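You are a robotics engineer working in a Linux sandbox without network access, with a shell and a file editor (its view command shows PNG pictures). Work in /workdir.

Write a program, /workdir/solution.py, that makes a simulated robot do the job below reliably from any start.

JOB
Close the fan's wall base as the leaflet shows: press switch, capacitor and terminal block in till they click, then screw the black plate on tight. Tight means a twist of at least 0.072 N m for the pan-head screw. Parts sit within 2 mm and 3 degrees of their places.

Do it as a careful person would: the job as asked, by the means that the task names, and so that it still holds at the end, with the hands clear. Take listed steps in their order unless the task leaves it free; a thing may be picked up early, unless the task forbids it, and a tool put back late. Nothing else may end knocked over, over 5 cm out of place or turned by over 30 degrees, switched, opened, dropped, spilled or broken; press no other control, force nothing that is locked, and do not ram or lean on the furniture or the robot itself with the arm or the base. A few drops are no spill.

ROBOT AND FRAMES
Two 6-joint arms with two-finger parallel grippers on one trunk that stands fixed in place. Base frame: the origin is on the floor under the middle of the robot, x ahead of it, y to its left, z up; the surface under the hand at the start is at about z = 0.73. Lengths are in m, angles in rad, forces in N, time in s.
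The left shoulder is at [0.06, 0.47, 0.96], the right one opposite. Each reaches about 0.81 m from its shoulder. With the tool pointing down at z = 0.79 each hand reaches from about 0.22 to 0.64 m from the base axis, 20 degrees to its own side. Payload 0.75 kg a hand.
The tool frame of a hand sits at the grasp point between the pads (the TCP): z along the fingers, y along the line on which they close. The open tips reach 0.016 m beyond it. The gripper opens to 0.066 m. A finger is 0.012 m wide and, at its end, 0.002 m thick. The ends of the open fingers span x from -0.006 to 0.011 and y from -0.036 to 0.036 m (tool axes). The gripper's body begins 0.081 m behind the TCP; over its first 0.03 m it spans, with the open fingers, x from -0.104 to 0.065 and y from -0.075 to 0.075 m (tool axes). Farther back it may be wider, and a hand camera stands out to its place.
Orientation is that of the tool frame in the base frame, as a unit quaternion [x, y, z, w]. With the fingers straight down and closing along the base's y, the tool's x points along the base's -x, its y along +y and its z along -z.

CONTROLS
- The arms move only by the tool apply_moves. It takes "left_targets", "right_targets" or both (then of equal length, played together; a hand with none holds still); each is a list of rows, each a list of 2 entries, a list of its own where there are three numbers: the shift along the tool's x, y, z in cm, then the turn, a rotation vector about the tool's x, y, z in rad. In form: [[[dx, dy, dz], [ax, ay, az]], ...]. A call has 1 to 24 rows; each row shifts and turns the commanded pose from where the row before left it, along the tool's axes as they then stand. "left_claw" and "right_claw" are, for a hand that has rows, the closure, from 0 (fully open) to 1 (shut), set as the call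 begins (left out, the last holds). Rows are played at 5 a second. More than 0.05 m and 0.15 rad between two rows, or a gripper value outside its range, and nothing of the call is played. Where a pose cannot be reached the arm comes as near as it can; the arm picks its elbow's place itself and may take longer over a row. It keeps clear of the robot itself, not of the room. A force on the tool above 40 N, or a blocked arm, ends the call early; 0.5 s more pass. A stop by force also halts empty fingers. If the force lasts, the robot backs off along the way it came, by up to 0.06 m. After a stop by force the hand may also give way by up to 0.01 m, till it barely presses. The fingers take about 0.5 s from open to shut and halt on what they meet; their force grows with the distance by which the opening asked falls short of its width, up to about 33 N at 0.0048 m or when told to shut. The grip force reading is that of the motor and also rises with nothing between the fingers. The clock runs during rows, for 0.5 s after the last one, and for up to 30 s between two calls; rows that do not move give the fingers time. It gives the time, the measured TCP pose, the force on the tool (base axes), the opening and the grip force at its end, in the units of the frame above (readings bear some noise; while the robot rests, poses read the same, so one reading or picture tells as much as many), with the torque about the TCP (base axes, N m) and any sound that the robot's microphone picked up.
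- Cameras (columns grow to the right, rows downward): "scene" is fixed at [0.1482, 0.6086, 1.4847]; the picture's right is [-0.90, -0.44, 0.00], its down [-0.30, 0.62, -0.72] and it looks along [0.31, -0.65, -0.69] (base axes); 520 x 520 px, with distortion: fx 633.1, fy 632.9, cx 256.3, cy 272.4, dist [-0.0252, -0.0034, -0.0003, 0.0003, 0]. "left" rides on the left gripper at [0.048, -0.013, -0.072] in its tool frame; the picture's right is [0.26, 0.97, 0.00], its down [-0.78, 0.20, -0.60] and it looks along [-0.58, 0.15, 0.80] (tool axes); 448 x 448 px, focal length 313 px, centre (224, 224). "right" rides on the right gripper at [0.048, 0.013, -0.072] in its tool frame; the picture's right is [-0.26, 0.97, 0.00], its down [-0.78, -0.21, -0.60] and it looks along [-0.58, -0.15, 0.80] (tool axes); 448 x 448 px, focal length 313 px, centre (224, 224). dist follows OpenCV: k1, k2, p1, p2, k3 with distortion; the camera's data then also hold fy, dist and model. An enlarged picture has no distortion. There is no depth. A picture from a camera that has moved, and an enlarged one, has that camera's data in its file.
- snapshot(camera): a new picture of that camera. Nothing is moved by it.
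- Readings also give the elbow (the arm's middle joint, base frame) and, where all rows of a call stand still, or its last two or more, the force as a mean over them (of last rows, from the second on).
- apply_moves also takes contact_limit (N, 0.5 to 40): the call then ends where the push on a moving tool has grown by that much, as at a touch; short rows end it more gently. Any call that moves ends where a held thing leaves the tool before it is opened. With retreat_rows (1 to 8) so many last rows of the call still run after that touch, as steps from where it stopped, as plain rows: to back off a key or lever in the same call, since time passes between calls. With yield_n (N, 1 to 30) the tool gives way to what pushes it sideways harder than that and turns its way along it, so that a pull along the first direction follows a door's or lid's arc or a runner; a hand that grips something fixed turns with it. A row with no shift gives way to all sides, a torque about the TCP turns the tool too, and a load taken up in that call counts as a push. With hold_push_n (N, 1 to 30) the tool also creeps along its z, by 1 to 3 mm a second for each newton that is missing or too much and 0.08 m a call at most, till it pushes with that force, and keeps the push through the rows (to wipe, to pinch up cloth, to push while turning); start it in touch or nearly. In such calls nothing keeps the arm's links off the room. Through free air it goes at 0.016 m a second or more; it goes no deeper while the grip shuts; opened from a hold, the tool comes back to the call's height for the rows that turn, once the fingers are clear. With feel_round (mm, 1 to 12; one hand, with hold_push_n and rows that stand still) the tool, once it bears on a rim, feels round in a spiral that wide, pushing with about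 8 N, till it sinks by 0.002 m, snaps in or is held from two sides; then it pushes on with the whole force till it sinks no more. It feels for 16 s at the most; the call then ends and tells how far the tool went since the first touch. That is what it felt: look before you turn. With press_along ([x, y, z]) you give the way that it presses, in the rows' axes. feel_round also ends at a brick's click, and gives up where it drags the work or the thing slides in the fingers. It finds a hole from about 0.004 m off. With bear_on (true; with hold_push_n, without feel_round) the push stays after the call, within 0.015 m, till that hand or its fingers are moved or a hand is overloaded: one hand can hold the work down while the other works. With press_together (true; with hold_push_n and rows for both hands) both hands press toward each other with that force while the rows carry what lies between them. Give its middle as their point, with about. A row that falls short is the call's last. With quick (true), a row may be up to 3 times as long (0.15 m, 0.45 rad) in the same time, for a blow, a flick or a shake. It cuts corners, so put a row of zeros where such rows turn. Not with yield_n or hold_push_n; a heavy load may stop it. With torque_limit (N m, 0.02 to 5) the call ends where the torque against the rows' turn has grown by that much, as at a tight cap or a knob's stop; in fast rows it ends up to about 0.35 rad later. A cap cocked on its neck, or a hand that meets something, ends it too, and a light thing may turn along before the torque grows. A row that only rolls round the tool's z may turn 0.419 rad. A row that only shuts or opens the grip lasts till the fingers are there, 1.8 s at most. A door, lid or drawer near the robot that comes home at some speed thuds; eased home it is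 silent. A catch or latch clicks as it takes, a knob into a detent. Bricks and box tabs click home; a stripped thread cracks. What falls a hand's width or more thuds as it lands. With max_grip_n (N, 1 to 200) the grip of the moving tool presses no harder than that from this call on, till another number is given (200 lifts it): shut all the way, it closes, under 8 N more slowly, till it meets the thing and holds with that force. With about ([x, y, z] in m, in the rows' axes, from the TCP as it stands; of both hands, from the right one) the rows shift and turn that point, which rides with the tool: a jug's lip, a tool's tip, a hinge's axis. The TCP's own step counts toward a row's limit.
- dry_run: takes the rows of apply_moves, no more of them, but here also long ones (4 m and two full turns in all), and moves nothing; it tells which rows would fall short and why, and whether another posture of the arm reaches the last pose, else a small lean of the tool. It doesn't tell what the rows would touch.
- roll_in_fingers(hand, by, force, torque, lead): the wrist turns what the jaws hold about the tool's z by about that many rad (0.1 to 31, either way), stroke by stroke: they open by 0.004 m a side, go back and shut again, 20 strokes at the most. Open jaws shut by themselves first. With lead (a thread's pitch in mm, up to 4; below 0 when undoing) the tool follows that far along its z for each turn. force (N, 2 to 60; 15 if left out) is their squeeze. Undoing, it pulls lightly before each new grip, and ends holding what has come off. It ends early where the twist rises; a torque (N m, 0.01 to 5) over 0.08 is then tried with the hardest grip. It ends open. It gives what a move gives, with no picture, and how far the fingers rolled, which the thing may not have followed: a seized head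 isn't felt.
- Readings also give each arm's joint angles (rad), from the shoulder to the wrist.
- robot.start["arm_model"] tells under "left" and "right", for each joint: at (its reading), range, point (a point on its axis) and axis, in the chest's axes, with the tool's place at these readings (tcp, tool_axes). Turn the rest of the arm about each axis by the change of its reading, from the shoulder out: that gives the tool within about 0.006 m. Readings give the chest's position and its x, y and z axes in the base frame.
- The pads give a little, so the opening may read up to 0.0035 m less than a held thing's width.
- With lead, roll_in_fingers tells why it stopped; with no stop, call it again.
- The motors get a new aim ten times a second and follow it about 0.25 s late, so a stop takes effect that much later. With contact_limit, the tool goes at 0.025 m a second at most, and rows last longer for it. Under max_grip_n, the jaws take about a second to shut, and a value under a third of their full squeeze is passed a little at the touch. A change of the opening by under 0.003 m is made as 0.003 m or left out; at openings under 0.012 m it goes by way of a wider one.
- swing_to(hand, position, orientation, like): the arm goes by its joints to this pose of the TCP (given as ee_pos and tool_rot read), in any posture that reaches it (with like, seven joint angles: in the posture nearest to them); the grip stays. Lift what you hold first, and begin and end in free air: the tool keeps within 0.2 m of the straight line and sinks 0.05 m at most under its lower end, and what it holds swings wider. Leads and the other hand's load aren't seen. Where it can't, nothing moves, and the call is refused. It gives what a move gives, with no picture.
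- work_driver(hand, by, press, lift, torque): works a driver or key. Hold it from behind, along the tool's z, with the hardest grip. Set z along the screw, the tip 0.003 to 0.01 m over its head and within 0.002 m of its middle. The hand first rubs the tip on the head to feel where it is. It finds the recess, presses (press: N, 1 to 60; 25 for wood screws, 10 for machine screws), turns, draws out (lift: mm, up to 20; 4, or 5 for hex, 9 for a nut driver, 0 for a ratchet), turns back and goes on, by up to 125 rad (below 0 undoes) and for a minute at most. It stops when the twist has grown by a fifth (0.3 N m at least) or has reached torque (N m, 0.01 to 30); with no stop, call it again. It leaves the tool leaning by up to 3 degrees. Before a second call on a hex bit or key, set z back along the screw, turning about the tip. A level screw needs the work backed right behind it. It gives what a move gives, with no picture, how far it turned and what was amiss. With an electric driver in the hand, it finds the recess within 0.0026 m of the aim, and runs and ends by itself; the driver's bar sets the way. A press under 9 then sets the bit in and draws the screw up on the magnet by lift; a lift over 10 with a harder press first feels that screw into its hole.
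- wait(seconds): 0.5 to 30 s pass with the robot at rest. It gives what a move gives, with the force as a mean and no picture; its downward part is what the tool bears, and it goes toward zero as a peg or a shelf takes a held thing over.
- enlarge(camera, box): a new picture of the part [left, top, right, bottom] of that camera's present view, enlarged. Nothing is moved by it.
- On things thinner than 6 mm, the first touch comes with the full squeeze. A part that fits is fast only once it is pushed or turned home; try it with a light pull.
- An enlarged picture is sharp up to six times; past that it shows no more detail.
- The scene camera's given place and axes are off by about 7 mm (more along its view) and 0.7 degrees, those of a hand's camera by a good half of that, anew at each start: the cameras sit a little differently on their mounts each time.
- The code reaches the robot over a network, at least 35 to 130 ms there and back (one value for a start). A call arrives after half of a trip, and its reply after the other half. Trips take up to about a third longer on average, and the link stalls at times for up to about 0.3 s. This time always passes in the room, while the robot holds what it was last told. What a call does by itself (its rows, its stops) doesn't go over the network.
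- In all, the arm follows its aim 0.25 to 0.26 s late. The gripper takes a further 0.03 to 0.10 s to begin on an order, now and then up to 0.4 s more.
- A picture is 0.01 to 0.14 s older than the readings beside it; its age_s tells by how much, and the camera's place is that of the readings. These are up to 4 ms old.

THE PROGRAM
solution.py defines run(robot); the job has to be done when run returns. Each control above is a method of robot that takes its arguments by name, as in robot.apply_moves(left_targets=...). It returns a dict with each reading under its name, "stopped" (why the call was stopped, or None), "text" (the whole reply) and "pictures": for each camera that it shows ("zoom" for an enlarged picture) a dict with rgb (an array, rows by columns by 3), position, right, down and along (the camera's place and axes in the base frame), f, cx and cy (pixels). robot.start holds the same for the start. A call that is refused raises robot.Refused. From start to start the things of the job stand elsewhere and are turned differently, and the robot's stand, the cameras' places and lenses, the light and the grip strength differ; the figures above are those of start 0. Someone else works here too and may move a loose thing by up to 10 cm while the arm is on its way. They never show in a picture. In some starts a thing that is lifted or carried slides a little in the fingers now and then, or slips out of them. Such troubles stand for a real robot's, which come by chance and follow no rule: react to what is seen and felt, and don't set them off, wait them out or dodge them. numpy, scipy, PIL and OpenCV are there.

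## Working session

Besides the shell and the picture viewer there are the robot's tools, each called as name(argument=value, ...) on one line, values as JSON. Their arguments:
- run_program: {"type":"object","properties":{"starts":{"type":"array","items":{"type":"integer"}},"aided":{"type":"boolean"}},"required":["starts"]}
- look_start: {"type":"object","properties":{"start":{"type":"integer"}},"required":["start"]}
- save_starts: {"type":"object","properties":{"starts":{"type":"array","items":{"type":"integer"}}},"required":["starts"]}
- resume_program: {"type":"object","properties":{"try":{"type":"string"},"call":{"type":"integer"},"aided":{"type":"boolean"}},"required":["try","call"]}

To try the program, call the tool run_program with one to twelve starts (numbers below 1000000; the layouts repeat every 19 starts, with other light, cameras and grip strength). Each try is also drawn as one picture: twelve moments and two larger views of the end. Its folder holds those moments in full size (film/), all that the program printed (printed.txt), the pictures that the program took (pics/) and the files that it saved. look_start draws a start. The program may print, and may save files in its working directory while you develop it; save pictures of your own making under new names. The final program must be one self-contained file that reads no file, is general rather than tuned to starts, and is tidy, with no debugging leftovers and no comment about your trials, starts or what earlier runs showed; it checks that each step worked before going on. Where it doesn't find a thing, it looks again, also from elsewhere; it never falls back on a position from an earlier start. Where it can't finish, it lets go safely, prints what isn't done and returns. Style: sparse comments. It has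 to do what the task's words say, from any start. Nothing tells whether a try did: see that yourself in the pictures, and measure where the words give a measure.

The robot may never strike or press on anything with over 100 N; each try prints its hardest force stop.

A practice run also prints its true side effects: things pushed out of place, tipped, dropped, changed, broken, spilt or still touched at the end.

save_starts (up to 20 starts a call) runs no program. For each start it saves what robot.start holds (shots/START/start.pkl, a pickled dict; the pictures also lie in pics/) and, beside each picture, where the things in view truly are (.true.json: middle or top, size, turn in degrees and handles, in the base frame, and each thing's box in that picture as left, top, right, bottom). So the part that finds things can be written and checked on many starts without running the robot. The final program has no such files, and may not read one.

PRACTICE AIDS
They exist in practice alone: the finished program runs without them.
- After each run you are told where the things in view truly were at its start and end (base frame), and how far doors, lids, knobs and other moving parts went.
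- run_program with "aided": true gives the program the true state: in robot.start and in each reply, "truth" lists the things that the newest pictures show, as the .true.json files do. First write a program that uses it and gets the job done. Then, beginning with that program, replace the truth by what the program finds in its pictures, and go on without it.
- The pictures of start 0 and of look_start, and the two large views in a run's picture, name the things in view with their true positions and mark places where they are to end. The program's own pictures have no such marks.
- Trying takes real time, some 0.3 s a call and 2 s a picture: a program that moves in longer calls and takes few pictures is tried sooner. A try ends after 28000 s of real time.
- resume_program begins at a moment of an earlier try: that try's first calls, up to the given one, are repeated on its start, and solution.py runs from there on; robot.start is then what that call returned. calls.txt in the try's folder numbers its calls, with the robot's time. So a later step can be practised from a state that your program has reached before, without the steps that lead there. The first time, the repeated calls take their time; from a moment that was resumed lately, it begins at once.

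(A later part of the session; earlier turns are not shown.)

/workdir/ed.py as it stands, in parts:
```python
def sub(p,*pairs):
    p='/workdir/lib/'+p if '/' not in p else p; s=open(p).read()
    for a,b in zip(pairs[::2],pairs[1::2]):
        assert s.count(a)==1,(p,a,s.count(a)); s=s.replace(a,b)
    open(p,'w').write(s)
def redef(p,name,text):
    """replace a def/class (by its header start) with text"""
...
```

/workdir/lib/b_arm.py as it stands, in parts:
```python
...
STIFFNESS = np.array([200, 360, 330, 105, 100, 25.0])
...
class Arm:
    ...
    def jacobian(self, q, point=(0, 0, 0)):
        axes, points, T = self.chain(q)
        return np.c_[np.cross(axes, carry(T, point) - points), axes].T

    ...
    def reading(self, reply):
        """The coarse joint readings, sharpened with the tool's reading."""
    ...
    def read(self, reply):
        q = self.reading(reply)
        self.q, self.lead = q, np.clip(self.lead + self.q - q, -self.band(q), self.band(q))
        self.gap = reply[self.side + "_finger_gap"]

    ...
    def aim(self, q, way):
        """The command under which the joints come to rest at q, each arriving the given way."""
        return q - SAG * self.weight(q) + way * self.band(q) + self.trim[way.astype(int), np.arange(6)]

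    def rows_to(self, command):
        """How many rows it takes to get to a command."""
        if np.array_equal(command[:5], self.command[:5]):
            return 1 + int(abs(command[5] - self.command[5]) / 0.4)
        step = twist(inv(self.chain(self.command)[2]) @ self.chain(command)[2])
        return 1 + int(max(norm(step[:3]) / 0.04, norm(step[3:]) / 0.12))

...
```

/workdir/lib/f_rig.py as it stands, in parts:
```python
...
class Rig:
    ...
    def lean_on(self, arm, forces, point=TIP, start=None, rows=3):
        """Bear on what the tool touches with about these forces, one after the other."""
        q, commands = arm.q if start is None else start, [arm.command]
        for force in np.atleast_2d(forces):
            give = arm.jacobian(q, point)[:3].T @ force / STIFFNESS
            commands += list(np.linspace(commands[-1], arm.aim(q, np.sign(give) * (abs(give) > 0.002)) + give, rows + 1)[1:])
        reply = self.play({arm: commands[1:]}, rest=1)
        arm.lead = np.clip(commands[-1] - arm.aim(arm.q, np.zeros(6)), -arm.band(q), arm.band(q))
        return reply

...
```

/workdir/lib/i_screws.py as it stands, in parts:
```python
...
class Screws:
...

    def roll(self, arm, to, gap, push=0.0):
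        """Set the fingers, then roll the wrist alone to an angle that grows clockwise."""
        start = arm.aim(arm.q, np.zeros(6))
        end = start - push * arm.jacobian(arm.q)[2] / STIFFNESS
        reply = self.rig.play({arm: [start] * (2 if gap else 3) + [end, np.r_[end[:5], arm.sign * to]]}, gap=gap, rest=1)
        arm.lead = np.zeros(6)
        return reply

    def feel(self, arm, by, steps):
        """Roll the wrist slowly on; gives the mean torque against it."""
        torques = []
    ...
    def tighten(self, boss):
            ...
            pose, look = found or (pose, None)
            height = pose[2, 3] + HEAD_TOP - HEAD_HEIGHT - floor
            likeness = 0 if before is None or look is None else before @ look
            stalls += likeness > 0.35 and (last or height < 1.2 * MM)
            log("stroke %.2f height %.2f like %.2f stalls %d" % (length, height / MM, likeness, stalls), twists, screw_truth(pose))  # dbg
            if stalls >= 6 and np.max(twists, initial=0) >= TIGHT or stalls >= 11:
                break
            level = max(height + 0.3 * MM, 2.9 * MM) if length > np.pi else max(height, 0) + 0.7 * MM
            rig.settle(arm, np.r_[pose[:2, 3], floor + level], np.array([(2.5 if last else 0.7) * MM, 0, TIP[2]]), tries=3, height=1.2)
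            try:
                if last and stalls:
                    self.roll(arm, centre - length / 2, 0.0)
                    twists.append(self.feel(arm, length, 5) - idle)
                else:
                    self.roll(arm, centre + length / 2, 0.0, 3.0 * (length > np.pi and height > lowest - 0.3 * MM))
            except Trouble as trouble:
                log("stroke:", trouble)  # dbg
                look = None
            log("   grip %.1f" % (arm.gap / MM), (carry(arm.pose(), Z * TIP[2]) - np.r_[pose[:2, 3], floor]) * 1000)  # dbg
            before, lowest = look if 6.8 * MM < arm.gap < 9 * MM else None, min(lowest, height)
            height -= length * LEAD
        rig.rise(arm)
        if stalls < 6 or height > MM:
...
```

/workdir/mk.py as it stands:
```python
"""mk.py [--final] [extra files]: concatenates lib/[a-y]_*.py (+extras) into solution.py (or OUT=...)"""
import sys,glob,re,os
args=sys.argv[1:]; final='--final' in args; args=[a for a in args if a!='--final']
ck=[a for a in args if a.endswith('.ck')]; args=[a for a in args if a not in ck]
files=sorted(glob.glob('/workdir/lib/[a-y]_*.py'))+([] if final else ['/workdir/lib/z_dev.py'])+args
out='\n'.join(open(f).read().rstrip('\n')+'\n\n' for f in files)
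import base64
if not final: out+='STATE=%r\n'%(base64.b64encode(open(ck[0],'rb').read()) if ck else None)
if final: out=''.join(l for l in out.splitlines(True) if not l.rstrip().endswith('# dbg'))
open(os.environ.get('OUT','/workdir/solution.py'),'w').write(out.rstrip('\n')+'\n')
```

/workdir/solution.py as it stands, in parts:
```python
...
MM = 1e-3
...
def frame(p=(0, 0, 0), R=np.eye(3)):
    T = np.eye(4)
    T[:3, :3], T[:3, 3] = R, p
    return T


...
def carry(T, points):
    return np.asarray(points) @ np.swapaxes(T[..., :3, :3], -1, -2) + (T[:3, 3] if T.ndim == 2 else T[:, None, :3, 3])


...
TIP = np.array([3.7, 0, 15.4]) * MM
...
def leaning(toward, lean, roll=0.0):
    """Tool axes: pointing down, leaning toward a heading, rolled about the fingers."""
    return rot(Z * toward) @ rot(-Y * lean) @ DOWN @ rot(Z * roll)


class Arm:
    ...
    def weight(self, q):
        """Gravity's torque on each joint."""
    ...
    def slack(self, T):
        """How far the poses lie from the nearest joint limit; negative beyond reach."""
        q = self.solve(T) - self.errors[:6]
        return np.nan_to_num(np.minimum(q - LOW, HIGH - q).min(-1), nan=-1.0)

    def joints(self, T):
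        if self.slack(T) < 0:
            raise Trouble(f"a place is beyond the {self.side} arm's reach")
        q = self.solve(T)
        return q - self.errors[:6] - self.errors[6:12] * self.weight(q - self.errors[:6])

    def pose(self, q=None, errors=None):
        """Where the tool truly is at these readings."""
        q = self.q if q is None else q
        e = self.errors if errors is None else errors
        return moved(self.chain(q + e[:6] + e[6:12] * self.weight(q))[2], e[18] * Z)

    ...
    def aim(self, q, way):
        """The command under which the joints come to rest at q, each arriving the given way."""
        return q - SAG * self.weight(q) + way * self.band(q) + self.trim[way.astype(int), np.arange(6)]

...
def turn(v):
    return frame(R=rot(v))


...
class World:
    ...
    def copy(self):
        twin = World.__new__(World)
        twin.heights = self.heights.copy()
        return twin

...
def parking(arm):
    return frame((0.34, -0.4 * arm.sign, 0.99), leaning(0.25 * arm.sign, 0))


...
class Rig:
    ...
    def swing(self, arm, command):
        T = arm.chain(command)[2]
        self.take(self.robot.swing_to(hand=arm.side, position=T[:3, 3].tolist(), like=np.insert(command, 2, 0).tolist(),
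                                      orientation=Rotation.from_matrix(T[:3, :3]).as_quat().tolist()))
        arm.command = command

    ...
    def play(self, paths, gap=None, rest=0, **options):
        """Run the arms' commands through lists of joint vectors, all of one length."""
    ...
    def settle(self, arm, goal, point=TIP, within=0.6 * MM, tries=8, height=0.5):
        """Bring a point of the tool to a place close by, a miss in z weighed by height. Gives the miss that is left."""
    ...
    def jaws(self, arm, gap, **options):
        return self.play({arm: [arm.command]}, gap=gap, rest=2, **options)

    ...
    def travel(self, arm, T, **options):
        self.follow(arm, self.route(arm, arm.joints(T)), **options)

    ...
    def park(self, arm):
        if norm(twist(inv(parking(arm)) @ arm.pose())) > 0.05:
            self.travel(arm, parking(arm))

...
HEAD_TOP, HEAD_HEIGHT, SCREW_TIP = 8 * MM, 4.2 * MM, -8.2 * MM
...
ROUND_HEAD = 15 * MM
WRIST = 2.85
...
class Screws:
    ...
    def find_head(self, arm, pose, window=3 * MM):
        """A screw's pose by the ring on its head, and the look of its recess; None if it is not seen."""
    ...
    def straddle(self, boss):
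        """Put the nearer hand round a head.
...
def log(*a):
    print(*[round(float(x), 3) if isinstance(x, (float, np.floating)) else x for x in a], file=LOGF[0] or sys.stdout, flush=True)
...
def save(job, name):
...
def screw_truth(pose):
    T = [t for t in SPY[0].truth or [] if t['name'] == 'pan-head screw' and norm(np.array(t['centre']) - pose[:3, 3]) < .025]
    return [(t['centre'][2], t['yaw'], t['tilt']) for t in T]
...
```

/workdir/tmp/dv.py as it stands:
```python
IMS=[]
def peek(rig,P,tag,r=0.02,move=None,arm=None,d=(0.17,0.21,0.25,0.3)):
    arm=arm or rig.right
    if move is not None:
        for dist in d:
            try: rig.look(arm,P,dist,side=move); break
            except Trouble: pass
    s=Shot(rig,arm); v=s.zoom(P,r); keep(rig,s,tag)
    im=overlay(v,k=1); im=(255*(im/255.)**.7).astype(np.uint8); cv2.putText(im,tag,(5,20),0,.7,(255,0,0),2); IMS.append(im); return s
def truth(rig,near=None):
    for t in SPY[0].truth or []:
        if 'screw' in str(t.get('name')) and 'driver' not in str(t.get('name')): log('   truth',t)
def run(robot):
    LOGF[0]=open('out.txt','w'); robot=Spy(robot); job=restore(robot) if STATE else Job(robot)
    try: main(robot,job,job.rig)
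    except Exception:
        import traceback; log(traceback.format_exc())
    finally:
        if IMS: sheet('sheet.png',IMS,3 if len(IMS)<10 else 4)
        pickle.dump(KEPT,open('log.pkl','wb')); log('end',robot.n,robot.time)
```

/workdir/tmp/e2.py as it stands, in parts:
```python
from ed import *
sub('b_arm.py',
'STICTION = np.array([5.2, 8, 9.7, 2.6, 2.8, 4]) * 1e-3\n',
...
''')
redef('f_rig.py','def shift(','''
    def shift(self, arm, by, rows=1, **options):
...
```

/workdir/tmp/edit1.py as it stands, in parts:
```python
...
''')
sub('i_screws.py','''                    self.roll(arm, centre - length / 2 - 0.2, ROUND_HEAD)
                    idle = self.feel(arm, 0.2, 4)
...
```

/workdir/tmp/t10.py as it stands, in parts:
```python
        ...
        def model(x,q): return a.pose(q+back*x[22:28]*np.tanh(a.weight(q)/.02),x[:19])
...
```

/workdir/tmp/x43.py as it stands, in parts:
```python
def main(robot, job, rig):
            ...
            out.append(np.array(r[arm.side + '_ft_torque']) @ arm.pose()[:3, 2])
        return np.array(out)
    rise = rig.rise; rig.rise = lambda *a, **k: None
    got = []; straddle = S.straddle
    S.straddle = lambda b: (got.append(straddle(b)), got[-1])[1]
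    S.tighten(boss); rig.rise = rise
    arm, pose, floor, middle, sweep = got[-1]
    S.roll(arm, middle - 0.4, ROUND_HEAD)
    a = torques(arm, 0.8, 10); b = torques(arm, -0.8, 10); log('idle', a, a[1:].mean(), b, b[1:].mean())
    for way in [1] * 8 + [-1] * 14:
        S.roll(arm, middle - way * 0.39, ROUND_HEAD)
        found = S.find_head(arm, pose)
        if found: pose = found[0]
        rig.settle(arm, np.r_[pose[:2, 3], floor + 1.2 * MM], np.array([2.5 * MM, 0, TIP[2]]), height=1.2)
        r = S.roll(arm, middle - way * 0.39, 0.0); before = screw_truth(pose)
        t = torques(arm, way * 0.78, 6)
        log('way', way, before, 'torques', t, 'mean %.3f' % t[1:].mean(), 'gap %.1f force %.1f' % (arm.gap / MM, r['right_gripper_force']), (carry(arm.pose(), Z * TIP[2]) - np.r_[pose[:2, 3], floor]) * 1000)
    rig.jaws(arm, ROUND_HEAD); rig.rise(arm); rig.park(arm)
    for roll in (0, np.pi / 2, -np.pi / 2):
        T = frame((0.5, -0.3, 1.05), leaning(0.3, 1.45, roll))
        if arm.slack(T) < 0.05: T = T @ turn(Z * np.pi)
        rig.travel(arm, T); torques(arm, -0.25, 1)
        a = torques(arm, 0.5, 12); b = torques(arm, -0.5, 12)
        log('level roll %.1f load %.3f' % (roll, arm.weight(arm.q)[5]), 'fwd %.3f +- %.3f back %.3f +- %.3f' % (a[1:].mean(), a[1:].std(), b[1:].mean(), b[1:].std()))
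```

```bash
cd /workdir && cat > tmp/x44.py <<'EOF'
def main(robot, job, rig):
    S = job.screws; rng = np.random.default_rng(0); arm = rig.right
    def torques(arm, by, steps):
        out = []
        for _ in range(steps):
            r = rig.play({arm: [arm.command + np.eye(6)[5] * arm.sign * by / steps * k / 3 for k in (1, 2, 3)]})
            out.append(np.array(r[arm.side + '_ft_torque']) @ arm.pose()[:3, 2])
        return np.array(out)
    for a in rig.arms: rig.swing(a, a.joints(parking(a)))
    tips = Z * TIP[2]; at = lambda: carry(arm.pose(), tips)
    P = np.array([0.38, -0.063, 0.87])
    rig.travel(arm, frame(P + Z * TIP[2], leaning(0.9, 0)), gap=0.015)
    for i in range(10):
        p0 = at(); S.roll(arm, -WRIST, 0.015); back = at() - p0
        rig.settle(arm, P + Z * 0.004 * (-1) ** i, tips, tries=2); rig.settle(arm, P, tips)
        p0, q0, lead = at(), arm.q.copy(), arm.lead.copy(); model = arm.command - arm.aim(arm.q, np.zeros(6))
        rig.play({arm: [arm.aim(arm.q, np.zeros(6))]}, rest=1); D = [at() - p0]
        if i < 5:
            for to in np.linspace(-WRIST, WRIST, 5)[1:]:
                rig.play({arm: [np.r_[arm.command[:5], arm.sign * to]]}); D.append(at() - p0)
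        else:
            rig.play({arm: [np.r_[arm.command[:5], arm.sign * WRIST]]}, rest=1); D.append(at() - p0)
        log('back', back * 1000, 'stroke', *[np.round(d * 1000, 1) for d in D], 'dq', np.round((arm.q - q0)[:5] * 1000), 'lead', np.round(lead[:5] * 1000), np.round(model[:5] * 1000))
    rig.park(arm)
    for roll in (0, np.pi / 2):
        T = frame((0.5, -0.3, 1.05), leaning(0.3, 1.45, roll))
        if arm.slack(T) < 0.05: T = frame((0.5, -0.3, 1.05), leaning(0.3, 1.0, roll))
        if arm.slack(T) < 0.05: T = T @ turn(Z * np.pi)
        rig.travel(arm, T); torques(arm, -0.25, 1)
        a = torques(arm, 0.6, 16); b = torques(arm, -0.6, 16)
        log('level roll %.1f load %.3f' % (roll, arm.weight(arm.q)[5]), 'fwd %.3f +- %.3f back %.3f +- %.3f' % (a[1:].mean(), a[1:].std(), b[1:].mean(), b[1:].std()))
    r = rig.jaws(arm, 0.0); log(r['right_gripper_force'])
EOF
python mk.py tmp/dv.py tmp/x44.py && python chk.py solution.py
```

```text
(no output)
```

run_program(starts=[4,7], aided=true)

```text
start 4: the program ran to its end; ended at 266 s after 156 calls; force stops 0; side effects: none; picture: runs/041_start4/film.png
truly, at the start (base frame, m): black hanger plate middle [0.453, -0.48, 0.748], turned -105.0 degrees; rotary switch block middle [0.535, 0.052, 0.761], turned -117.0 degrees; plug-in capacitor middle [0.549, 0.179, 0.746], turned -123.0 degrees; terminal block middle [0.469, 0.218, 0.747], turned -166.0 degrees; pan-head screw middle [0.407, 0.019, 0.742], turned -69.0 degrees; pan-head screw middle [0.356, -0.01, 0.733], turned -27.0 degrees; pan-head screw middle [0.552, 0.24, 0.742], turned 70.0 degrees; pan-head screw middle [0.521, 0.244, 0.742], turned -113.0 degrees; green screwdriver middle [0.401, 0.147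, 0.754], turned -90.0 degrees; open base housing middle [0.463, -0.154, 0.769], turned -90.0 degrees; cradle board middle [0.463, -0.158, 0.749], turned -90.0 degrees; wall base leaflet middle [0.688, -0.142, 0.863], turned -87.0 degrees
truly, at the end (base frame, m): black hanger plate middle [0.453, -0.48, 0.748], turned -105.0 degrees; rotary switch block middle [0.535, 0.052, 0.761], turned -117.0 degrees; plug-in capacitor middle [0.549, 0.179, 0.746], turned -123.0 degrees; terminal block middle [0.469, 0.218, 0.747], turned -166.0 degrees; pan-head screw middle [0.407, 0.019, 0.742], turned -69.0 degrees; pan-head screw middle [0.356, -0.01, 0.733], turned -27.0 degrees; pan-head screw middle [0.552, 0.24, 0.742], turned 70.0 degrees; pan-head screw middle [0.521, 0.244, 0.742], turned -113.0 degrees; green screwdriver middle [0.401, 0.147, 0.754], turned -90.0 degrees; open base housing middle [0.463, -0.154, 0.769], turned -90.0 degrees; wall base leaflet middle [0.688, -0.142, 0.863], turned -87.0 degrees; cradle board middle [0.463, -0.158, 0.749], turned -90.0 degrees; yellow t-shirt middle [0.68, -0.553, 0.765], its own corners (two of the hem, then the upper outer ends) [[0.76, -0.557, 0.732], [0.684, -0.576, 0.731], [0.663, -0.454, 0.731], [0.74, -0.626, 0.733]], the middle of its top edge [0.588, -0.5, 0.732], 17% lying open

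start 7: the program ran to its end; ended at 258 s after 160 calls; force stops 0; side effects: none; picture: runs/041_start7/film.png
truly, at the start (base frame, m): black hanger plate middle [0.422, -0.358, 0.748], turned -124.0 degrees; rotary switch block middle [0.559, 0.13, 0.756], turned 12.0 degrees; plug-in capacitor middle [0.522, 0.193, 0.746], turned -27.0 degrees; terminal block middle [0.521, 0.307, 0.75], turned -90.0 degrees; pan-head screw middle [0.468, 0.342, 0.742], turned -59.0 degrees; pan-head screw middle [0.35, 0.191, 0.733], turned -4.0 degrees; pan-head screw middle [0.552, 0.281, 0.742], turned 84.0 degrees; pan-head screw middle [0.573, 0.229, 0.733], turned 79.0 degrees; green screwdriver middle [0.401, 0.247, 0.754], turned -90.0 degrees; open base housing middle [0.463, -0.054, 0.769], turned -90.0 degrees; cradle board middle [0.463, -0.058, 0.749], turned -90.0 degrees; blue shorts middle [0.702, 0.333, 0.763], its own corners (two of the hem, then the upper outer ends) [[0.754, 0.324, 0.731], [0.749, 0.441, 0.731], [0.641, 0.455, 0.733], [0.614, 0.306, 0.733]], the middle of its top edge [0.686, 0.411, 0.731], 18% lying open; wall base leaflet middle [0.717, -0.045, 0.863], turned -86.0 degrees
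truly, at the end (base frame, m): black hanger plate middle [0.422, -0.358, 0.748], turned -124.0 degrees; rotary switch block middle [0.559, 0.13, 0.756], turned 12.0 degrees; plug-in capacitor middle [0.522, 0.193, 0.746], turned -27.0 degrees; terminal block middle [0.521, 0.307, 0.75], turned -90.0 degrees; pan-head screw middle [0.468, 0.342, 0.742], turned -59.0 degrees; pan-head screw middle [0.35, 0.191, 0.733], turned -4.0 degrees; pan-head screw middle [0.552, 0.281, 0.742], turned 84.0 degrees; pan-head screw middle [0.573, 0.229, 0.733], turned 79.0 degrees; green screwdriver middle [0.401, 0.247, 0.754], turned -90.0 degrees; yellow t-shirt middle [0.679, -0.453, 0.765], its own corners (two of the hem, then the upper outer ends) [[0.76, -0.458, 0.732], [0.684, -0.476, 0.731], [0.663, -0.355, 0.731], [0.74, -0.526, 0.733]], the middle of its top edge [0.587, -0.4, 0.732], 17% lying open; open base housing middle [0.463, -0.054, 0.769], turned -90.0 degrees; cradle board middle [0.463, -0.058, 0.749], turned -90.0 degrees; wall base leaflet middle [0.717, -0.045, 0.863], turned -86.0 degrees; blue shorts middle [0.702, 0.333, 0.763], its own corners (two of the hem, then the upper outer ends) [[0.754, 0.324, 0.731], [0.749, 0.441, 0.731], [0.641, 0.455, 0.733], [0.614, 0.306, 0.733]], the middle of its top edge [0.686, 0.411, 0.731], 18% lying open
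```

```bash
cd /workdir && for d in runs/041*; do grep -v "^register\|^blobs\|^head" $d/out.txt | sed 's/np.float64//g; s/  */ /g' | cut -c1-220; done
```

```text
settle 1 off 0.5
back [ 0.36 0.02 -0.86] stroke [ 0.2 0. -0. ] [ 0.3 -0.6 0.2] [ 0.5 -0.1 0.2] [-0.5 -0. 0.3] [-0.7 -0.4 0.5] dq [-0. -1. -0. 2. 4.] lead [ 1. -6. 9. 1. -2.] [ 0. -8. 10. 2. -2.]
settle 1 off 0.3
back [-0.32 -0.86 0.3 ] stroke [-0.7 -0.7 0.4] [ 0.8 -0.4 0.7] [ 0.4 -0.1 0.7] [-0.5 -0.8 0.4] [ 0.2 -0.4 0.7] dq [-0. -1. -0. -1. 1.] lead [ 0. 10. -9. 1. 2.] [-0. 10. -7. 2. 0.]
settle 1 off 0.6
back [0.74 0.24 0.21] stroke [0. 0. 0.1] [-0.4 -0.5 0.3] [0.4 0.2 0.5] [0.3 0. 0.5] [1.3 0. 0.7] dq [-1. -1. -1. -3. -2.] lead [-5. -5. 9. -0. -2.] [-5. -5. 6. 2. 2.]
settle 4 off 0.4
back [-0.15 -0.55 0.28] stroke [ 0.1 -0.1 -0. ] [ 0.2 -0. 0.1] [ 0.2 -0.2 0.2] [0.2 0.2 0.3] [0.4 0.5 0.3] dq [-1. -0. -0. 2. -3.] lead [ -4. -11. 9. -0. -2.] [ -2. -11. 15. -0. -7.]
settle 1 off 0.7
back [ 0.21 -0.75 0.51] stroke [-0.1 -0.1 -0.1] [-0.1 -0.1 -0. ] [-0.2 -0.3 0.1] [ 0. -0.1 0.3] [-0.3 0.3 0.5] dq [-0. -1. -0. 3. 0.] lead [ 5. -7. 9. -0. -2.] [ 5. -7. 9. 2. -5.]
settle 2 off 0.5
back [ 0.5 -0.31 0.13] stroke [-0.2 -0.2 0.1] [-0.3 -0.4 0.4] dq [-1. -1. -0. 2. 3.] lead [ 5. 10. -9. -1. 2.] [ 5. 10. -9. 2. -0.]
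settle 1 off 0.6
back [0.31 0.41 0.53] stroke [-0.3 -0.5 0. ] [0.3 0.3 0.2] dq [-0. 0. -1. 1. -1.] lead [ 3. -4. 9. -0. -2.] [ 3. -5. 9. -1. -1.]
settle 3 off 0.3
back [-0.33 -0.53 0.28] stroke [-0.8 -0.9 -0. ] [0.4 0.1 0. ] dq [-0. -0. 0. -1. -2.] lead [ 5. -9. 9. 1. -2.] [ 7. -9. 19. -0. -10.]
settle 2 off 0.5
back [ 0.05 -1.2 0.41] stroke [-0.2 -0.5 0.1] [-0.3 -1.1 0.3] dq [-1. -1. 0. -0. 5.] lead [ 5. -11. 9. -0. -2.] [ 6. -11. 6. 0. 4.]
settle 1 off 0.6
back [ 0.3 -0.73 0.31] stroke [ 0.8 1.3 -0.6] [-0.3 -0.4 -0.3] dq [-0. -0. 1. 0. 1.] lead [ 4. 3. -9. -1. 2.] [ 5. -0. -9. 2. 3.]
level roll 0.0 load -0.041 fwd -0.068 +- 0.083 back 0.102 +- 0.053
level roll 1.6 load 0.122 fwd -0.051 +- 0.052 back 0.079 +- 0.051
25.9
end 156 265.5
settle 5 off 0.5
back [ 0.34 0.1 -0.91] stroke [-0.3 -0.3 0.1] [0.4 0.2 0.2] [0.2 0. 0.3] [ 0.4 -0.2 0.3] [0.6 0.3 0.3] dq [-0. -1. 0. -1. -3.] lead [ 2. -2. 9. -0. -2.] [ 2. -4. 5. 1. 0.]
settle 2 off 0.6
back [-0.29 -0.58 0.79] stroke [-0.6 -0.7 0. ] [-0. -0.3 0.4] [0.2 0.5 0.5] [-0.9 -0.6 0.6] [0.2 1.1 1.4] dq [ 0. -2. -2. 1. -1.] lead [ 1. -14. 9. -0. -2.] [ 2. -14. 12. -0. -7.]
settle 2 off 0.3
back [-0.01 0.09 0.18] stroke [-0.6 -1. -0.1] [-0.3 -0.5 0. ] [ 0.1 -0.6 0.2] [-0.5 -0.3 0. ] [-0.5 -0.9 0.3] dq [-0. 0. -2. -0. 7.] lead [-3. 0. 9. 1. -2.] [-3. 1. 6. -0. -3.]
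settle 1 off 0.4
back [0.53 0.42 0.88] stroke [-0.4 -0.4 0. ] [-0.6 -0.6 0.4] [0.5 0.4 0.3] [-0.7 0.2 0.4] [0.1 0.5 0.4] dq [ 0. -0. -0. 1. -1.] lead [ 5. 13. -9. -0. 2.] [ 6. 12. -6. -0. -1.]
settle 1 off 0.6
back [ 0. -0.08 0.18] stroke [ 0.1 -0. 0. ] [-0.8 -0.9 0. ] [-0. -0.7 0.2] [0.3 1.1 0.5] [0.5 0.7 0.5] dq [ 0. 0. -2. -0. -2.] lead [-4. -7. 9. 0. -2.] [-4. -6. 8. -1. -5.]
settle 1 off 0.6
back [ 0.17 -0.43 0.29] stroke [-0. 0.1 0.1] [-1.1 -0.7 -1.1] dq [ 0. -1. 5. 1. -1.] lead [ 2. 8. -9. -0. 2.] [ 3. 8. -8. 0. 1.]
settle 5 off 0.5
back [ 0.59 0.58 -0.46] stroke [-0.5 -0.5 -0.2] [ 0.2 0.4 -0.9] dq [ 0. -0. 3. 0. -7.] lead [ 2. -3. 9. 0. -2.] [ 2. -3. 11. 0. -5.]
settle 1 off 0.4
back [ 0.13 0.24 -0.1 ] stroke [-0.1 -0.1 -1.7] [-0.7 -0.9 0.4] dq [ 0. 0. -2. -0. 8.] lead [ 5. 3. -9. 0. 2.] [ 5. 3. -11. -1. 3.]
settle 2 off 0.4
back [ 0.32 -0.35 0.23] stroke [-0.1 -0.2 -0.2] [0.5 0.2 0.3] dq [-0. -1. 0. -0. -2.] lead [-5. 2. 9. 0. -2.] [-6. 3. 11. 2. -6.]
settle 3 off 0.2
back [-0.14 -0.54 -0.5 ] stroke [0.1 0.3 0.1] [-0.2 0.2 -1.6] dq [ 0. -0. 6. 0. -8.] lead [ 3. 6. -9. -0. 2.] [ 2. 6. -7. 3. -2.]
level roll 0.0 load -0.040 fwd -0.049 +- 0.061 back 0.110 +- 0.053
level roll 1.6 load 0.121 fwd -0.088 +- 0.032 back 0.099 +- 0.043
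24.7
end 160 257.9
```

```bash
cd /workdir
cat > tmp/e3.py <<'EOF'
from ed import *
redef('i_screws.py','def roll(','''
    def roll(self, arm, to, gap, push=0.0):
        """Set the fingers, then roll the wrist alone to an angle that grows clockwise, bearing down meanwhile."""
        idle = arm.aim(arm.q, np.zeros(6))
        bearing = arm.bearing(arm.q, -Z * push, Z * TIP[2])
        commands = [idle] * (2 if gap else 3) + [bearing] + [np.r_[command[:5], arm.sign * to] for command in (bearing, idle)]
        reply = self.rig.play({arm: commands}, gap=gap)
        arm.lead = np.zeros(6)
        return reply
''')
sub('b_arm.py','''    def rows_to(self''','''    def bearing(self, q, force, point):
        """The command under which a point of the tool, held up at q, bears on with about a force."""
        give = self.jacobian(q, point)[:3].T @ force / STIFFNESS
        return self.aim(q, np.sign(give) * np.minimum(abs(give) / 0.002, 1)) + give

    def rows_to(self''',
'self.trim[way.astype(int), np.arange(6)]\n\n    def bearing','self.trim[way.round().astype(int), np.arange(6)]\n\n    def bearing')
sub('f_rig.py','''            give = arm.jacobian(q, point)[:3].T @ force / STIFFNESS
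            commands += list(np.linspace(commands[-1], arm.aim(q, np.sign(give) * (abs(give) > 0.002)) + give, rows + 1)[1:])
''','''            commands += list(np.linspace(commands[-1], arm.bearing(q, force, point), rows + 1)[1:])
''')
sub('i_screws.py','''            rig.settle(arm, np.r_[pose[:2, 3], floor + level], np.array([(2.5 if last else 0.7) * MM, 0, TIP[2]]), tries=3, height=1.2)
''','''            rig.settle(arm, np.r_[pose[:2, 3], floor + level], np.array([(2.5 if last else 0.7) * MM, 0, TIP[2]]), height=1.2)
            log("   at", (carry(arm.pose(), Z * TIP[2]) - np.r_[pose[:2, 3], floor]) * 1000)  # dbg
''','3.0 * (length > np.pi and height > lowest - 0.3 * MM))','2.5 * (length > np.pi and height > 3.5 * MM))')
EOF
PYTHONPATH=. python tmp/e3.py && python - <<'EOF'
s=open('/workdir/tmp/x43.py').read()
s=s[:s.index("    for roll in (0, np.pi / 2, -np.pi / 2)")]
s=s.replace("a = torques(arm, 0.8, 10); b = torques(arm, -0.8, 10); log('idle', a, a[1:].mean(), b, b[1:].mean())","rig.settle(arm, np.r_[pose[:2, 3], floor + 4 * MM], Z * TIP[2]); a = torques(arm, 0.9, 30); b = torques(arm, -0.9, 30); log('idle', a[1:].mean(), a[1:].std(), b[1:].mean(), b[1:].std())").replace("way * 0.78, 6)","way * 0.78, 8)").replace("[1] * 8 + [-1] * 14","[1] * 8 + [-1] * 12")
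open('/workdir/tmp/x43.py','w').write(s)
EOF
python mk.py tmp/dv.py tmp/x43.py runs/036_start4/s09.ck && python chk.py solution.py
```

```text
(no output)
```

resume_program(try="036_start4", call=751, aided=true)

```text
start 4: the program ran to its end; ended at 1692 s after 210 calls; force stops 0; side effects: none; picture: runs/042_start4/film.png
truly, at the start (base frame, m): black hanger plate middle [0.453, -0.48, 0.748], turned -105.0 degrees; rotary switch block middle [0.535, 0.052, 0.761], turned -117.0 degrees; plug-in capacitor middle [0.549, 0.179, 0.746], turned -123.0 degrees; terminal block middle [0.469, 0.218, 0.747], turned -166.0 degrees; pan-head screw middle [0.407, 0.019, 0.742], turned -69.0 degrees; pan-head screw middle [0.356, -0.01, 0.733], turned -27.0 degrees; pan-head screw middle [0.552, 0.24, 0.742], turned 70.0 degrees; pan-head screw middle [0.521, 0.244, 0.742], turned -113.0 degrees; green screwdriver middle [0.401, 0.147, 0.754], turned -90.0 degrees; open base housing middle [0.463, -0.154, 0.769], turned -90.0 degrees; cradle board middle [0.463, -0.158, 0.749], turned -90.0 degrees; wall base leaflet middle [0.688, -0.142, 0.863], turned -87.0 degrees
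truly, at the end (base frame, m): black hanger plate middle [0.409, 0.033, 0.797], turned -93.0 degrees; pan-head screw middle [0.363, 0.199, 0.742], turned -72.0 degrees; pan-head screw middle [0.288, 0.014, 0.733], turned -168.0 degrees; pan-head screw middle [0.381, -0.064, 0.788], turned -15.0 degrees; open base housing middle [0.409, 0.021, 0.77], turned -93.0 degrees; cradle board middle [0.408, 0.019, 0.749], turned -93.0 degrees; green screwdriver middle [0.364, 0.327, 0.754], turned -93.0 degrees; wall base leaflet middle [0.688, -0.142, 0.863], turned -87.0 degrees; blue shorts middle [0.702, 0.233, 0.762], its own corners (two of the hem, then the upper outer ends) [[0.754, 0.224, 0.731], [0.749, 0.341, 0.731], [0.641, 0.356, 0.733], [0.614, 0.206, 0.733]], the middle of its top edge [0.685, 0.311, 0.731], 18% lying open
```

```bash
cd /workdir && d=$(ls -d runs/042*) && grep -v "^register\|^blobs\|^head\|^settle" $d/out.txt | sed 's/np.float64//g; s/  */ /g' | cut -c1-200 | awk '/^stroke/{printf "\n%s",$0;next} /^ (at|grip)/{printf "%s",$0;next} {print}' | tail -60
```

```text
floor right 1.116 head over it 4.997 -2.85 -1.337

stroke 5.70 height 5.24 like 0.00 stalls 0 [] [(0.792, 30.0, 0)] at [-0.12 -0.95 5.18] grip 7.9 [-0.69 -0.83 4.23]
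stroke 5.70 height 4.41 like 0.09 stalls 0 [] [(0.791, 65.0, 0)] at [-1.15 -0.32 4.97] grip 7.4 [-0.8 -1.38 5.17]
stroke 5.70 height 3.46 like 0.02 stalls 0 [] [(0.79, 98.0, 0)] at [-0.75 -0.46 3.38] grip 7.7 [-0.83 -0.31 3.08]
stroke 5.70 height 2.91 like 0.09 stalls 0 [] [(0.79, 133.0, 0)] at [-0.82 -0.4 3.08] grip 7.4 [-0.48 -0.62 3.59]
stroke 5.70 height 2.31 like 0.04 stalls 0 [] [(0.789, 167.0, 0)] at [-0.65 -0.3 2.47] grip 7.4 [-0.59 -0.25 4.07]
stroke 1.14 height 1.58 like 0.09 stalls 0 [] [(0.788, -160.0, 0)] at [-0.77 0.22 2.74] grip 7.8 [-0.79 0.1 2.84]
stroke 1.14 height 1.50 like 0.16 stalls 0 [] [(0.788, 135.0, 0)] at [-0.97 0.07 2.32] grip 7.4 [-0.65 -0.36 2.73]
stroke 1.14 height 1.34 like -0.11 stalls 0 [] [(0.788, 72.0, 0)] at [-1.25 -0.5 1.57] grip 7.4 [-1.07 -0.07 2.17]
stroke 1.14 height 1.35 like 0.19 stalls 0 [] [(0.788, 7.0, 0)] at [-0.18 -0.36 2.07] grip 7.4 [-0.68 -0.14 1.62]
stroke 1.14 height 0.87 like 0.16 stalls 0 [] [(0.788, -58.0, 0)] at [-0.65 0.12 1.75] grip 7.4 [-0.83 0.14 2.02]
stroke 1.14 height 0.80 like 0.07 stalls 0 [] [(0.787, -123.0, 0)] at [-0.59 0.24 2.03] grip 7.4 [-0.38 -0.01 3.64]
stroke 1.14 height 0.73 like 0.16 stalls 0 [] [(0.787, 171.0, 0)] at [-0.4 -0.74 1.29] grip 7.4 [-0.45 -0.67 1.4 ]
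stroke 1.14 height 0.70 like 0.04 stalls 0 [] [(0.787, 107.0, 0)] at [-0.81 -0.14 1.99] grip 7.4 [-0.65 -0.25 2.58]
stroke 1.14 height 0.52 like 0.17 stalls 0 [] [(0.787, 43.0, 0)] at [-0.97 -0.09 0.99] grip 7.3 [-1.86 0.9 1.97]
stroke 0.79 height 0.92 like 0.10 stalls 0 [] [(0.787, 8.0, 0)] at [-2.99 -0.9 1.39] grip 7.3 [-5.23 2.45 1.58]
stroke 1.14 height 0.44 like 0.40 stalls 1 [] [(0.787, 8.0, 0)] at [-0.72 0.04 1.4 ] grip 7.6 [-0.32 -0.38 1.87]
stroke 0.79 height 0.47 like 0.10 stalls 1 [] [(0.787, -6.0, 0)] at [-2.66 -0.59 0.53] grip 7.3 [-4.17 1.56 1.75]
stroke 0.79 height 0.42 like 0.56 stalls 2 [(0.060714285714285735)] [(0.787, -8.0, 0)] at [-2.24 -0.79 0.98] grip 7.3 [-2.86 1.4 2.34]
stroke 0.79 height 0.12 like 0.82 stalls 3 [(0.060714285714285735), (0.07571428571428572)] [(0.787, -10.0, 0)] at [-2.58 -1.32 0.28] grip 7.4 [-4.34 0.91 1.05]
stroke 0.79 height 0.57 like 0.76 stalls 4 [(0.060714285714285735), (0.07571428571428572), (0.10071428571428569)] [(0.787, -12.0, 0)] at [-2.53 -0.52 1.41] grip 7.4 [-4.19 1.66 2.13]
stroke 0.79 height 0.75 like 0.86 stalls 5 [(0.060714285714285735), (0.07571428571428572), (0.10071428571428569), (0.09821428571428574)] [(0.787, -13.0, 0)] at [-2.39 -0.7 1.31] grip 7.4 [-2.87 1.2 2.58]
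stroke 0.79 height 1.41 like 0.86 stalls 6 [(0.060714285714285735), (0.07571428571428572), (0.10071428571428569), (0.09821428571428574), (0.038214285714285715)] [(0.788, -15.0, 0)]Traceback (most recent call last):
 File "solution.py", line 2275, in run
 try: main(robot,job,job.rig)
 ~~~~^^^^^^^^^^^^^^^^^^^
 File "solution.py", line 2294, in main
 S.tighten(boss); rig.rise = rise
 ~~~~~~~~~^^^^^^
 File "solution.py", line 1968, in tighten
 raise Trouble("a screw does not go home")
<run_path>.Trouble: a screw does not go home

end 210 1691.9
```

```bash
cd /workdir && cat > tmp/x45.py <<'EOF'
def main(robot, job, rig):
    S = job.screws; boss = (-22, -98)
    def torques(arm, by, steps):
        out = []
        for _ in range(steps):
            r = rig.play({arm: [arm.command + np.eye(6)[5] * arm.sign * by / steps * k / 2 for k in (1, 2)]})
            out.append(np.array(r[arm.side + '_ft_torque']) @ arm.pose()[:3, 2])
        return np.array(out)
    arm, pose, floor, middle, sweep = S.straddle(boss)
    a = torques(arm, 0.6, 24); b = torques(arm, -0.6, 24); log('idle', a[1:].mean(), a[1:].std(), b[1:].mean(), b[1:].std())
    state = dict(pose=pose)
    def stroke(tag, centre, length, push=0.0, slow=0, grip=None, x=1.2):
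        S.roll(arm, centre - length / 2, ROUND_HEAD)
        found = S.find_head(arm, state['pose'])
        if found: state['pose'] = found[0]
        pose = state['pose']; height = pose[2, 3] + HEAD_TOP - HEAD_HEIGHT - floor
        level = max(height + 0.3 * MM, 2.9 * MM) if length > np.pi else max(height, 0) + 0.7 * MM
        before = screw_truth(pose)
        rig.settle(arm, np.r_[pose[:2, 3], floor + level], np.array([x * MM, 0, TIP[2]]), height=1.2)
        if grip: rig.play({arm: [arm.aim(arm.q, np.zeros(6))]}, gap=0.0, rest=7, max_grip_n=grip)
        t = np.zeros(2)
        if slow: r = S.roll(arm, centre - length / 2, 0.0); t = torques(arm, length, slow)
        else: r = S.roll(arm, centre + length / 2, 0.0, push)
        log(tag, before, 'h %.1f torque %.3f gap %.1f force %.1f' % (height / MM, t[1:].mean(), arm.gap / MM, r['right_gripper_force']), (carry(arm.pose(), Z * TIP[2]) - np.r_[pose[:2, 3], floor]) * 1000)
    for i in range(5): stroke('long', 0, 2 * WRIST, 2.5 * (i < 2), x=.7)
    for i in range(4): stroke('short', middle, 1.45)
    for grip, n in ((6, 4), (12, 2), (20, 2), (200, 3)):
        for i in range(n): stroke('grip %d' % grip, middle, 1.0, grip=grip)
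    for i in range(6): stroke('slow', middle, 0.6, slow=12)
    stroke('back fast', middle, -0.8)
    for i in range(8): stroke('back slow', middle, -0.6, slow=12)
    stroke('back fast', middle, -0.8)
EOF
python mk.py tmp/dv.py tmp/x45.py runs/036_start4/s09.ck && python chk.py solution.py
```

```text
(no output)
```

resume_program(try="036_start4", call=751, aided=true)

```text
start 4: the program ran to its end; ended at 1603 s after 148 calls; force stops 0; side effects: none; picture: runs/043_start4/film.png
truly, at the start (base frame, m): black hanger plate middle [0.453, -0.48, 0.748], turned -105.0 degrees; rotary switch block middle [0.535, 0.052, 0.761], turned -117.0 degrees; plug-in capacitor middle [0.549, 0.179, 0.746], turned -123.0 degrees; terminal block middle [0.469, 0.218, 0.747], turned -166.0 degrees; pan-head screw middle [0.407, 0.019, 0.742], turned -69.0 degrees; pan-head screw middle [0.356, -0.01, 0.733], turned -27.0 degrees; pan-head screw middle [0.552, 0.24, 0.742], turned 70.0 degrees; pan-head screw middle [0.521, 0.244, 0.742], turned -113.0 degrees; green screwdriver middle [0.401, 0.147, 0.754], turned -90.0 degrees; open base housing middle [0.463, -0.154, 0.769], turned -90.0 degrees; cradle board middle [0.463, -0.158, 0.749], turned -90.0 degrees; wall base leaflet middle [0.688, -0.142, 0.863], turned -87.0 degrees
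truly, at the end (base frame, m): black hanger plate middle [0.409, 0.036, 0.796], turned -93.0 degrees; pan-head screw middle [0.363, 0.2, 0.742], turned -72.0 degrees; pan-head screw middle [0.288, 0.014, 0.733], turned -168.0 degrees; pan-head screw middle [0.381, -0.062, 0.787], turned -129.0 degrees; open base housing middle [0.408, 0.024, 0.769], turned -93.0 degrees; cradle board middle [0.408, 0.02, 0.749], turned -93.0 degrees; green screwdriver middle [0.364, 0.328, 0.754], turned -93.0 degrees; wall base leaflet middle [0.688, -0.142, 0.863], turned -87.0 degrees; blue shorts middle [0.702, 0.233, 0.762], its own corners (two of the hem, then the upper outer ends) [[0.754, 0.224, 0.731], [0.749, 0.341, 0.731], [0.641, 0.356, 0.733], [0.614, 0.206, 0.733]], the middle of its top edge [0.685, 0.311, 0.731], 18% lying open
```

```bash
cd /workdir && d=$(ls -d runs/043*) && grep -v "^register\|^blobs\|^head\|^settle" $d/out.txt | sed 's/np.float64//g; s/  */ /g' | cut -c1-200 | tail -60
```

```text
floor right 1.141 head over it 5.09 -2.85 -1.337
idle -0.12 0.025 0.109 0.032
long [(0.792, 30.0, 0)] h 5.0 torque 0.000 gap 7.6 force 32.9 [-0.49 -0.75 4.89]
long [(0.791, 65.0, 0)] h 4.4 torque 0.000 gap 7.4 force 32.9 [-0.35 -0.15 5.54]
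long [(0.79, 98.0, 0)] h 3.8 torque 0.000 gap 7.4 force 32.9 [-0.42 0.9 6.4 ]
long [(0.79, 132.0, 0)] h 3.0 torque 0.000 gap 7.4 force 32.7 [-0.84 1.1 5.37]
long [(0.789, 166.0, 0)] h 2.2 torque 0.000 gap 7.3 force 33.2 [-0.52 1.17 4.4 ]
short [(0.788, -161.0, 0)] h 1.6 torque 0.000 gap 7.4 force 33.3 [-1.95 0.78 3.58]
short [(0.788, 117.0, 0)] h 1.2 torque 0.000 gap 7.4 force 33.0 [-0.81 0.26 4.3 ]
short [(0.788, 35.0, 0)] h 1.2 torque 0.000 gap 7.6 force 32.7 [-1.4 0.78 2.96]
short [(0.788, -48.0, 0)] h 1.1 torque 0.000 gap 7.4 force 33.3 [-0.46 -0.4 3.47]
 [147 apply_moves t=1602] stopped in row 6 (right hand): the held thing left the tool; the commanded pose is now the measured one
Traceback (most recent call last):
 File "solution.py", line 2275, in run
 try: main(robot,job,job.rig)
 ~~~~^^^^^^^^^^^^^^^^^^^
 File "solution.py", line 2310, in main
 for i in range(n): stroke('grip %d' % grip, middle, 1.0, grip=grip)
 ~~~~~~^^^^^^^^^^^^^^^^^^^^^^^^^^^^^^^^^^^^^^^^^^
 File "solution.py", line 2302, in stroke
 if grip: rig.play({arm: [arm.aim(arm.q, np.zeros(6))]}, gap=0.0, rest=7, max_grip_n=grip)
 ~~~~~~~~^^^^^^^^^^^^^^^^^^^^^^^^^^^^^^^^^^^^^^^^^^^^^^^^^^^^^^^^^^^^^^^^^^^^^^^^
 File "solution.py", line 981, in play
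 raise Trouble(f"a move was stopped: {reply['stopped']}")
<run_path>.Trouble: a move was stopped: stopped in row 6 (right hand): the held thing left the tool; the commanded pose is now the measured one

end 148 1602.6
```

```bash
cd /workdir && cat > tmp/x46.py <<'EOF'
def main(robot, job, rig):
    S = job.screws; boss = (-22, -98)
    arm, pose, floor, middle, sweep = S.straddle(boss)
    state = dict(pose=pose)
    def note(tag, r, look=False):
        pose = state['pose']; extra = ''
        if look:
            f = S.find_head(arm, pose)
            if f: extra = 'head h %.1f' % ((f[0][2, 3] + HEAD_TOP - HEAD_HEIGHT - floor) / MM), (f[0][:2, 3] - pose[:2, 3]) * 1000
        log('   ', tag, (carry(arm.pose(), Z * TIP[2]) - np.r_[pose[:2, 3], floor]) * 1000, 'q', np.round((arm.q - state['q'])[:5] * 1000), 'F', r['right_contact_force'], 'gap %.1f' % (arm.gap / MM), *extra)
    def stroke(tag, centre, length, dz, x=0.7, push=0):
        S.roll(arm, centre - length / 2, ROUND_HEAD)
        found = S.find_head(arm, state['pose'])
        if found: state['pose'] = found[0]
        pose = state['pose']; height = pose[2, 3] + HEAD_TOP - HEAD_HEIGHT - floor
        log(tag, 'dz', dz, screw_truth(pose), 'h %.1f' % (height / MM))
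        rig.settle(arm, np.r_[pose[:2, 3], floor + height + dz * MM], np.array([x * MM, 0, TIP[2]]), height=1.2)
        state['q'] = arm.q.copy(); c = arm.aim(arm.q, np.zeros(6))
        note('relaxed', rig.play({arm: [c]}, rest=2))
        note('shut   ', rig.play({arm: [c]}, gap=0.0, rest=3), True)
        if push: c = arm.bearing(arm.q, -Z * push, Z * TIP[2])
        for k in (1, 2, 3):
            note('roll %d ' % k, rig.play({arm: [c, np.r_[c[:5], arm.sign * (centre - length / 2 + length * k / 3)]]}, rest=2), k == 3)
            c = arm.command
    stroke('long', 0, 2 * WRIST, 0.3, push=2.5)
    stroke('long', 0, 2 * WRIST, 0.3)
    stroke('long', 0, 2 * WRIST, -0.7)
    stroke('long', 0, 2 * WRIST, 0.3)
    stroke('long', 0, 2 * WRIST, 0.6, push=2.5)
    stroke('short', middle, 1.4, -0.5)
    stroke('short', middle, 1.4, 0.5)
    stroke('short', middle, 1.4, -0.3, x=3.5)
    save(job, 'near'); job.mem = None
    pickle.dump((state['pose'], floor, middle), open('mem.pkl', 'wb'))
EOF
python mk.py tmp/dv.py tmp/x46.py runs/036_start4/s09.ck && python chk.py solution.py
```

```text
(no output)
```

resume_program(try="036_start4", call=751, aided=true)

```text
start 4: the program ran to its end; ended at 1582 s after 136 calls; force stops 0; side effects: wb screw2 is still touched; picture: runs/044_start4/film.png
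truly, at the start (base frame, m): black hanger plate middle [0.453, -0.48, 0.748], turned -105.0 degrees; rotary switch block middle [0.535, 0.052, 0.761], turned -117.0 degrees; plug-in capacitor middle [0.549, 0.179, 0.746], turned -123.0 degrees; terminal block middle [0.469, 0.218, 0.747], turned -166.0 degrees; pan-head screw middle [0.407, 0.019, 0.742], turned -69.0 degrees; pan-head screw middle [0.356, -0.01, 0.733], turned -27.0 degrees; pan-head screw middle [0.552, 0.24, 0.742], turned 70.0 degrees; pan-head screw middle [0.521, 0.244, 0.742], turned -113.0 degrees; green screwdriver middle [0.401, 0.147, 0.754], turned -90.0 degrees; open base housing middle [0.463, -0.154, 0.769], turned -90.0 degrees; cradle board middle [0.463, -0.158, 0.749], turned -90.0 degrees; wall base leaflet middle [0.688, -0.142, 0.863], turned -87.0 degrees
truly, at the end (base frame, m): black hanger plate middle [0.409, 0.034, 0.796], turned -93.0 degrees; pan-head screw middle [0.363, 0.2, 0.742], turned -72.0 degrees; pan-head screw middle [0.288, 0.014, 0.733], turned -168.0 degrees; pan-head screw middle [0.382, -0.064, 0.789], turned 173.0 degrees; open base housing middle [0.408, 0.022, 0.77], turned -93.0 degrees; cradle board middle [0.408, 0.02, 0.749], turned -93.0 degrees; green screwdriver middle [0.364, 0.328, 0.754], turned -93.0 degrees; wall base leaflet middle [0.688, -0.142, 0.863], turned -87.0 degrees; blue shorts middle [0.702, 0.233, 0.762], its own corners (two of the hem, then the upper outer ends) [[0.754, 0.224, 0.731], [0.749, 0.341, 0.731], [0.641, 0.356, 0.733], [0.614, 0.206, 0.733]], the middle of its top edge [0.685, 0.311, 0.731], 18% lying open
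```

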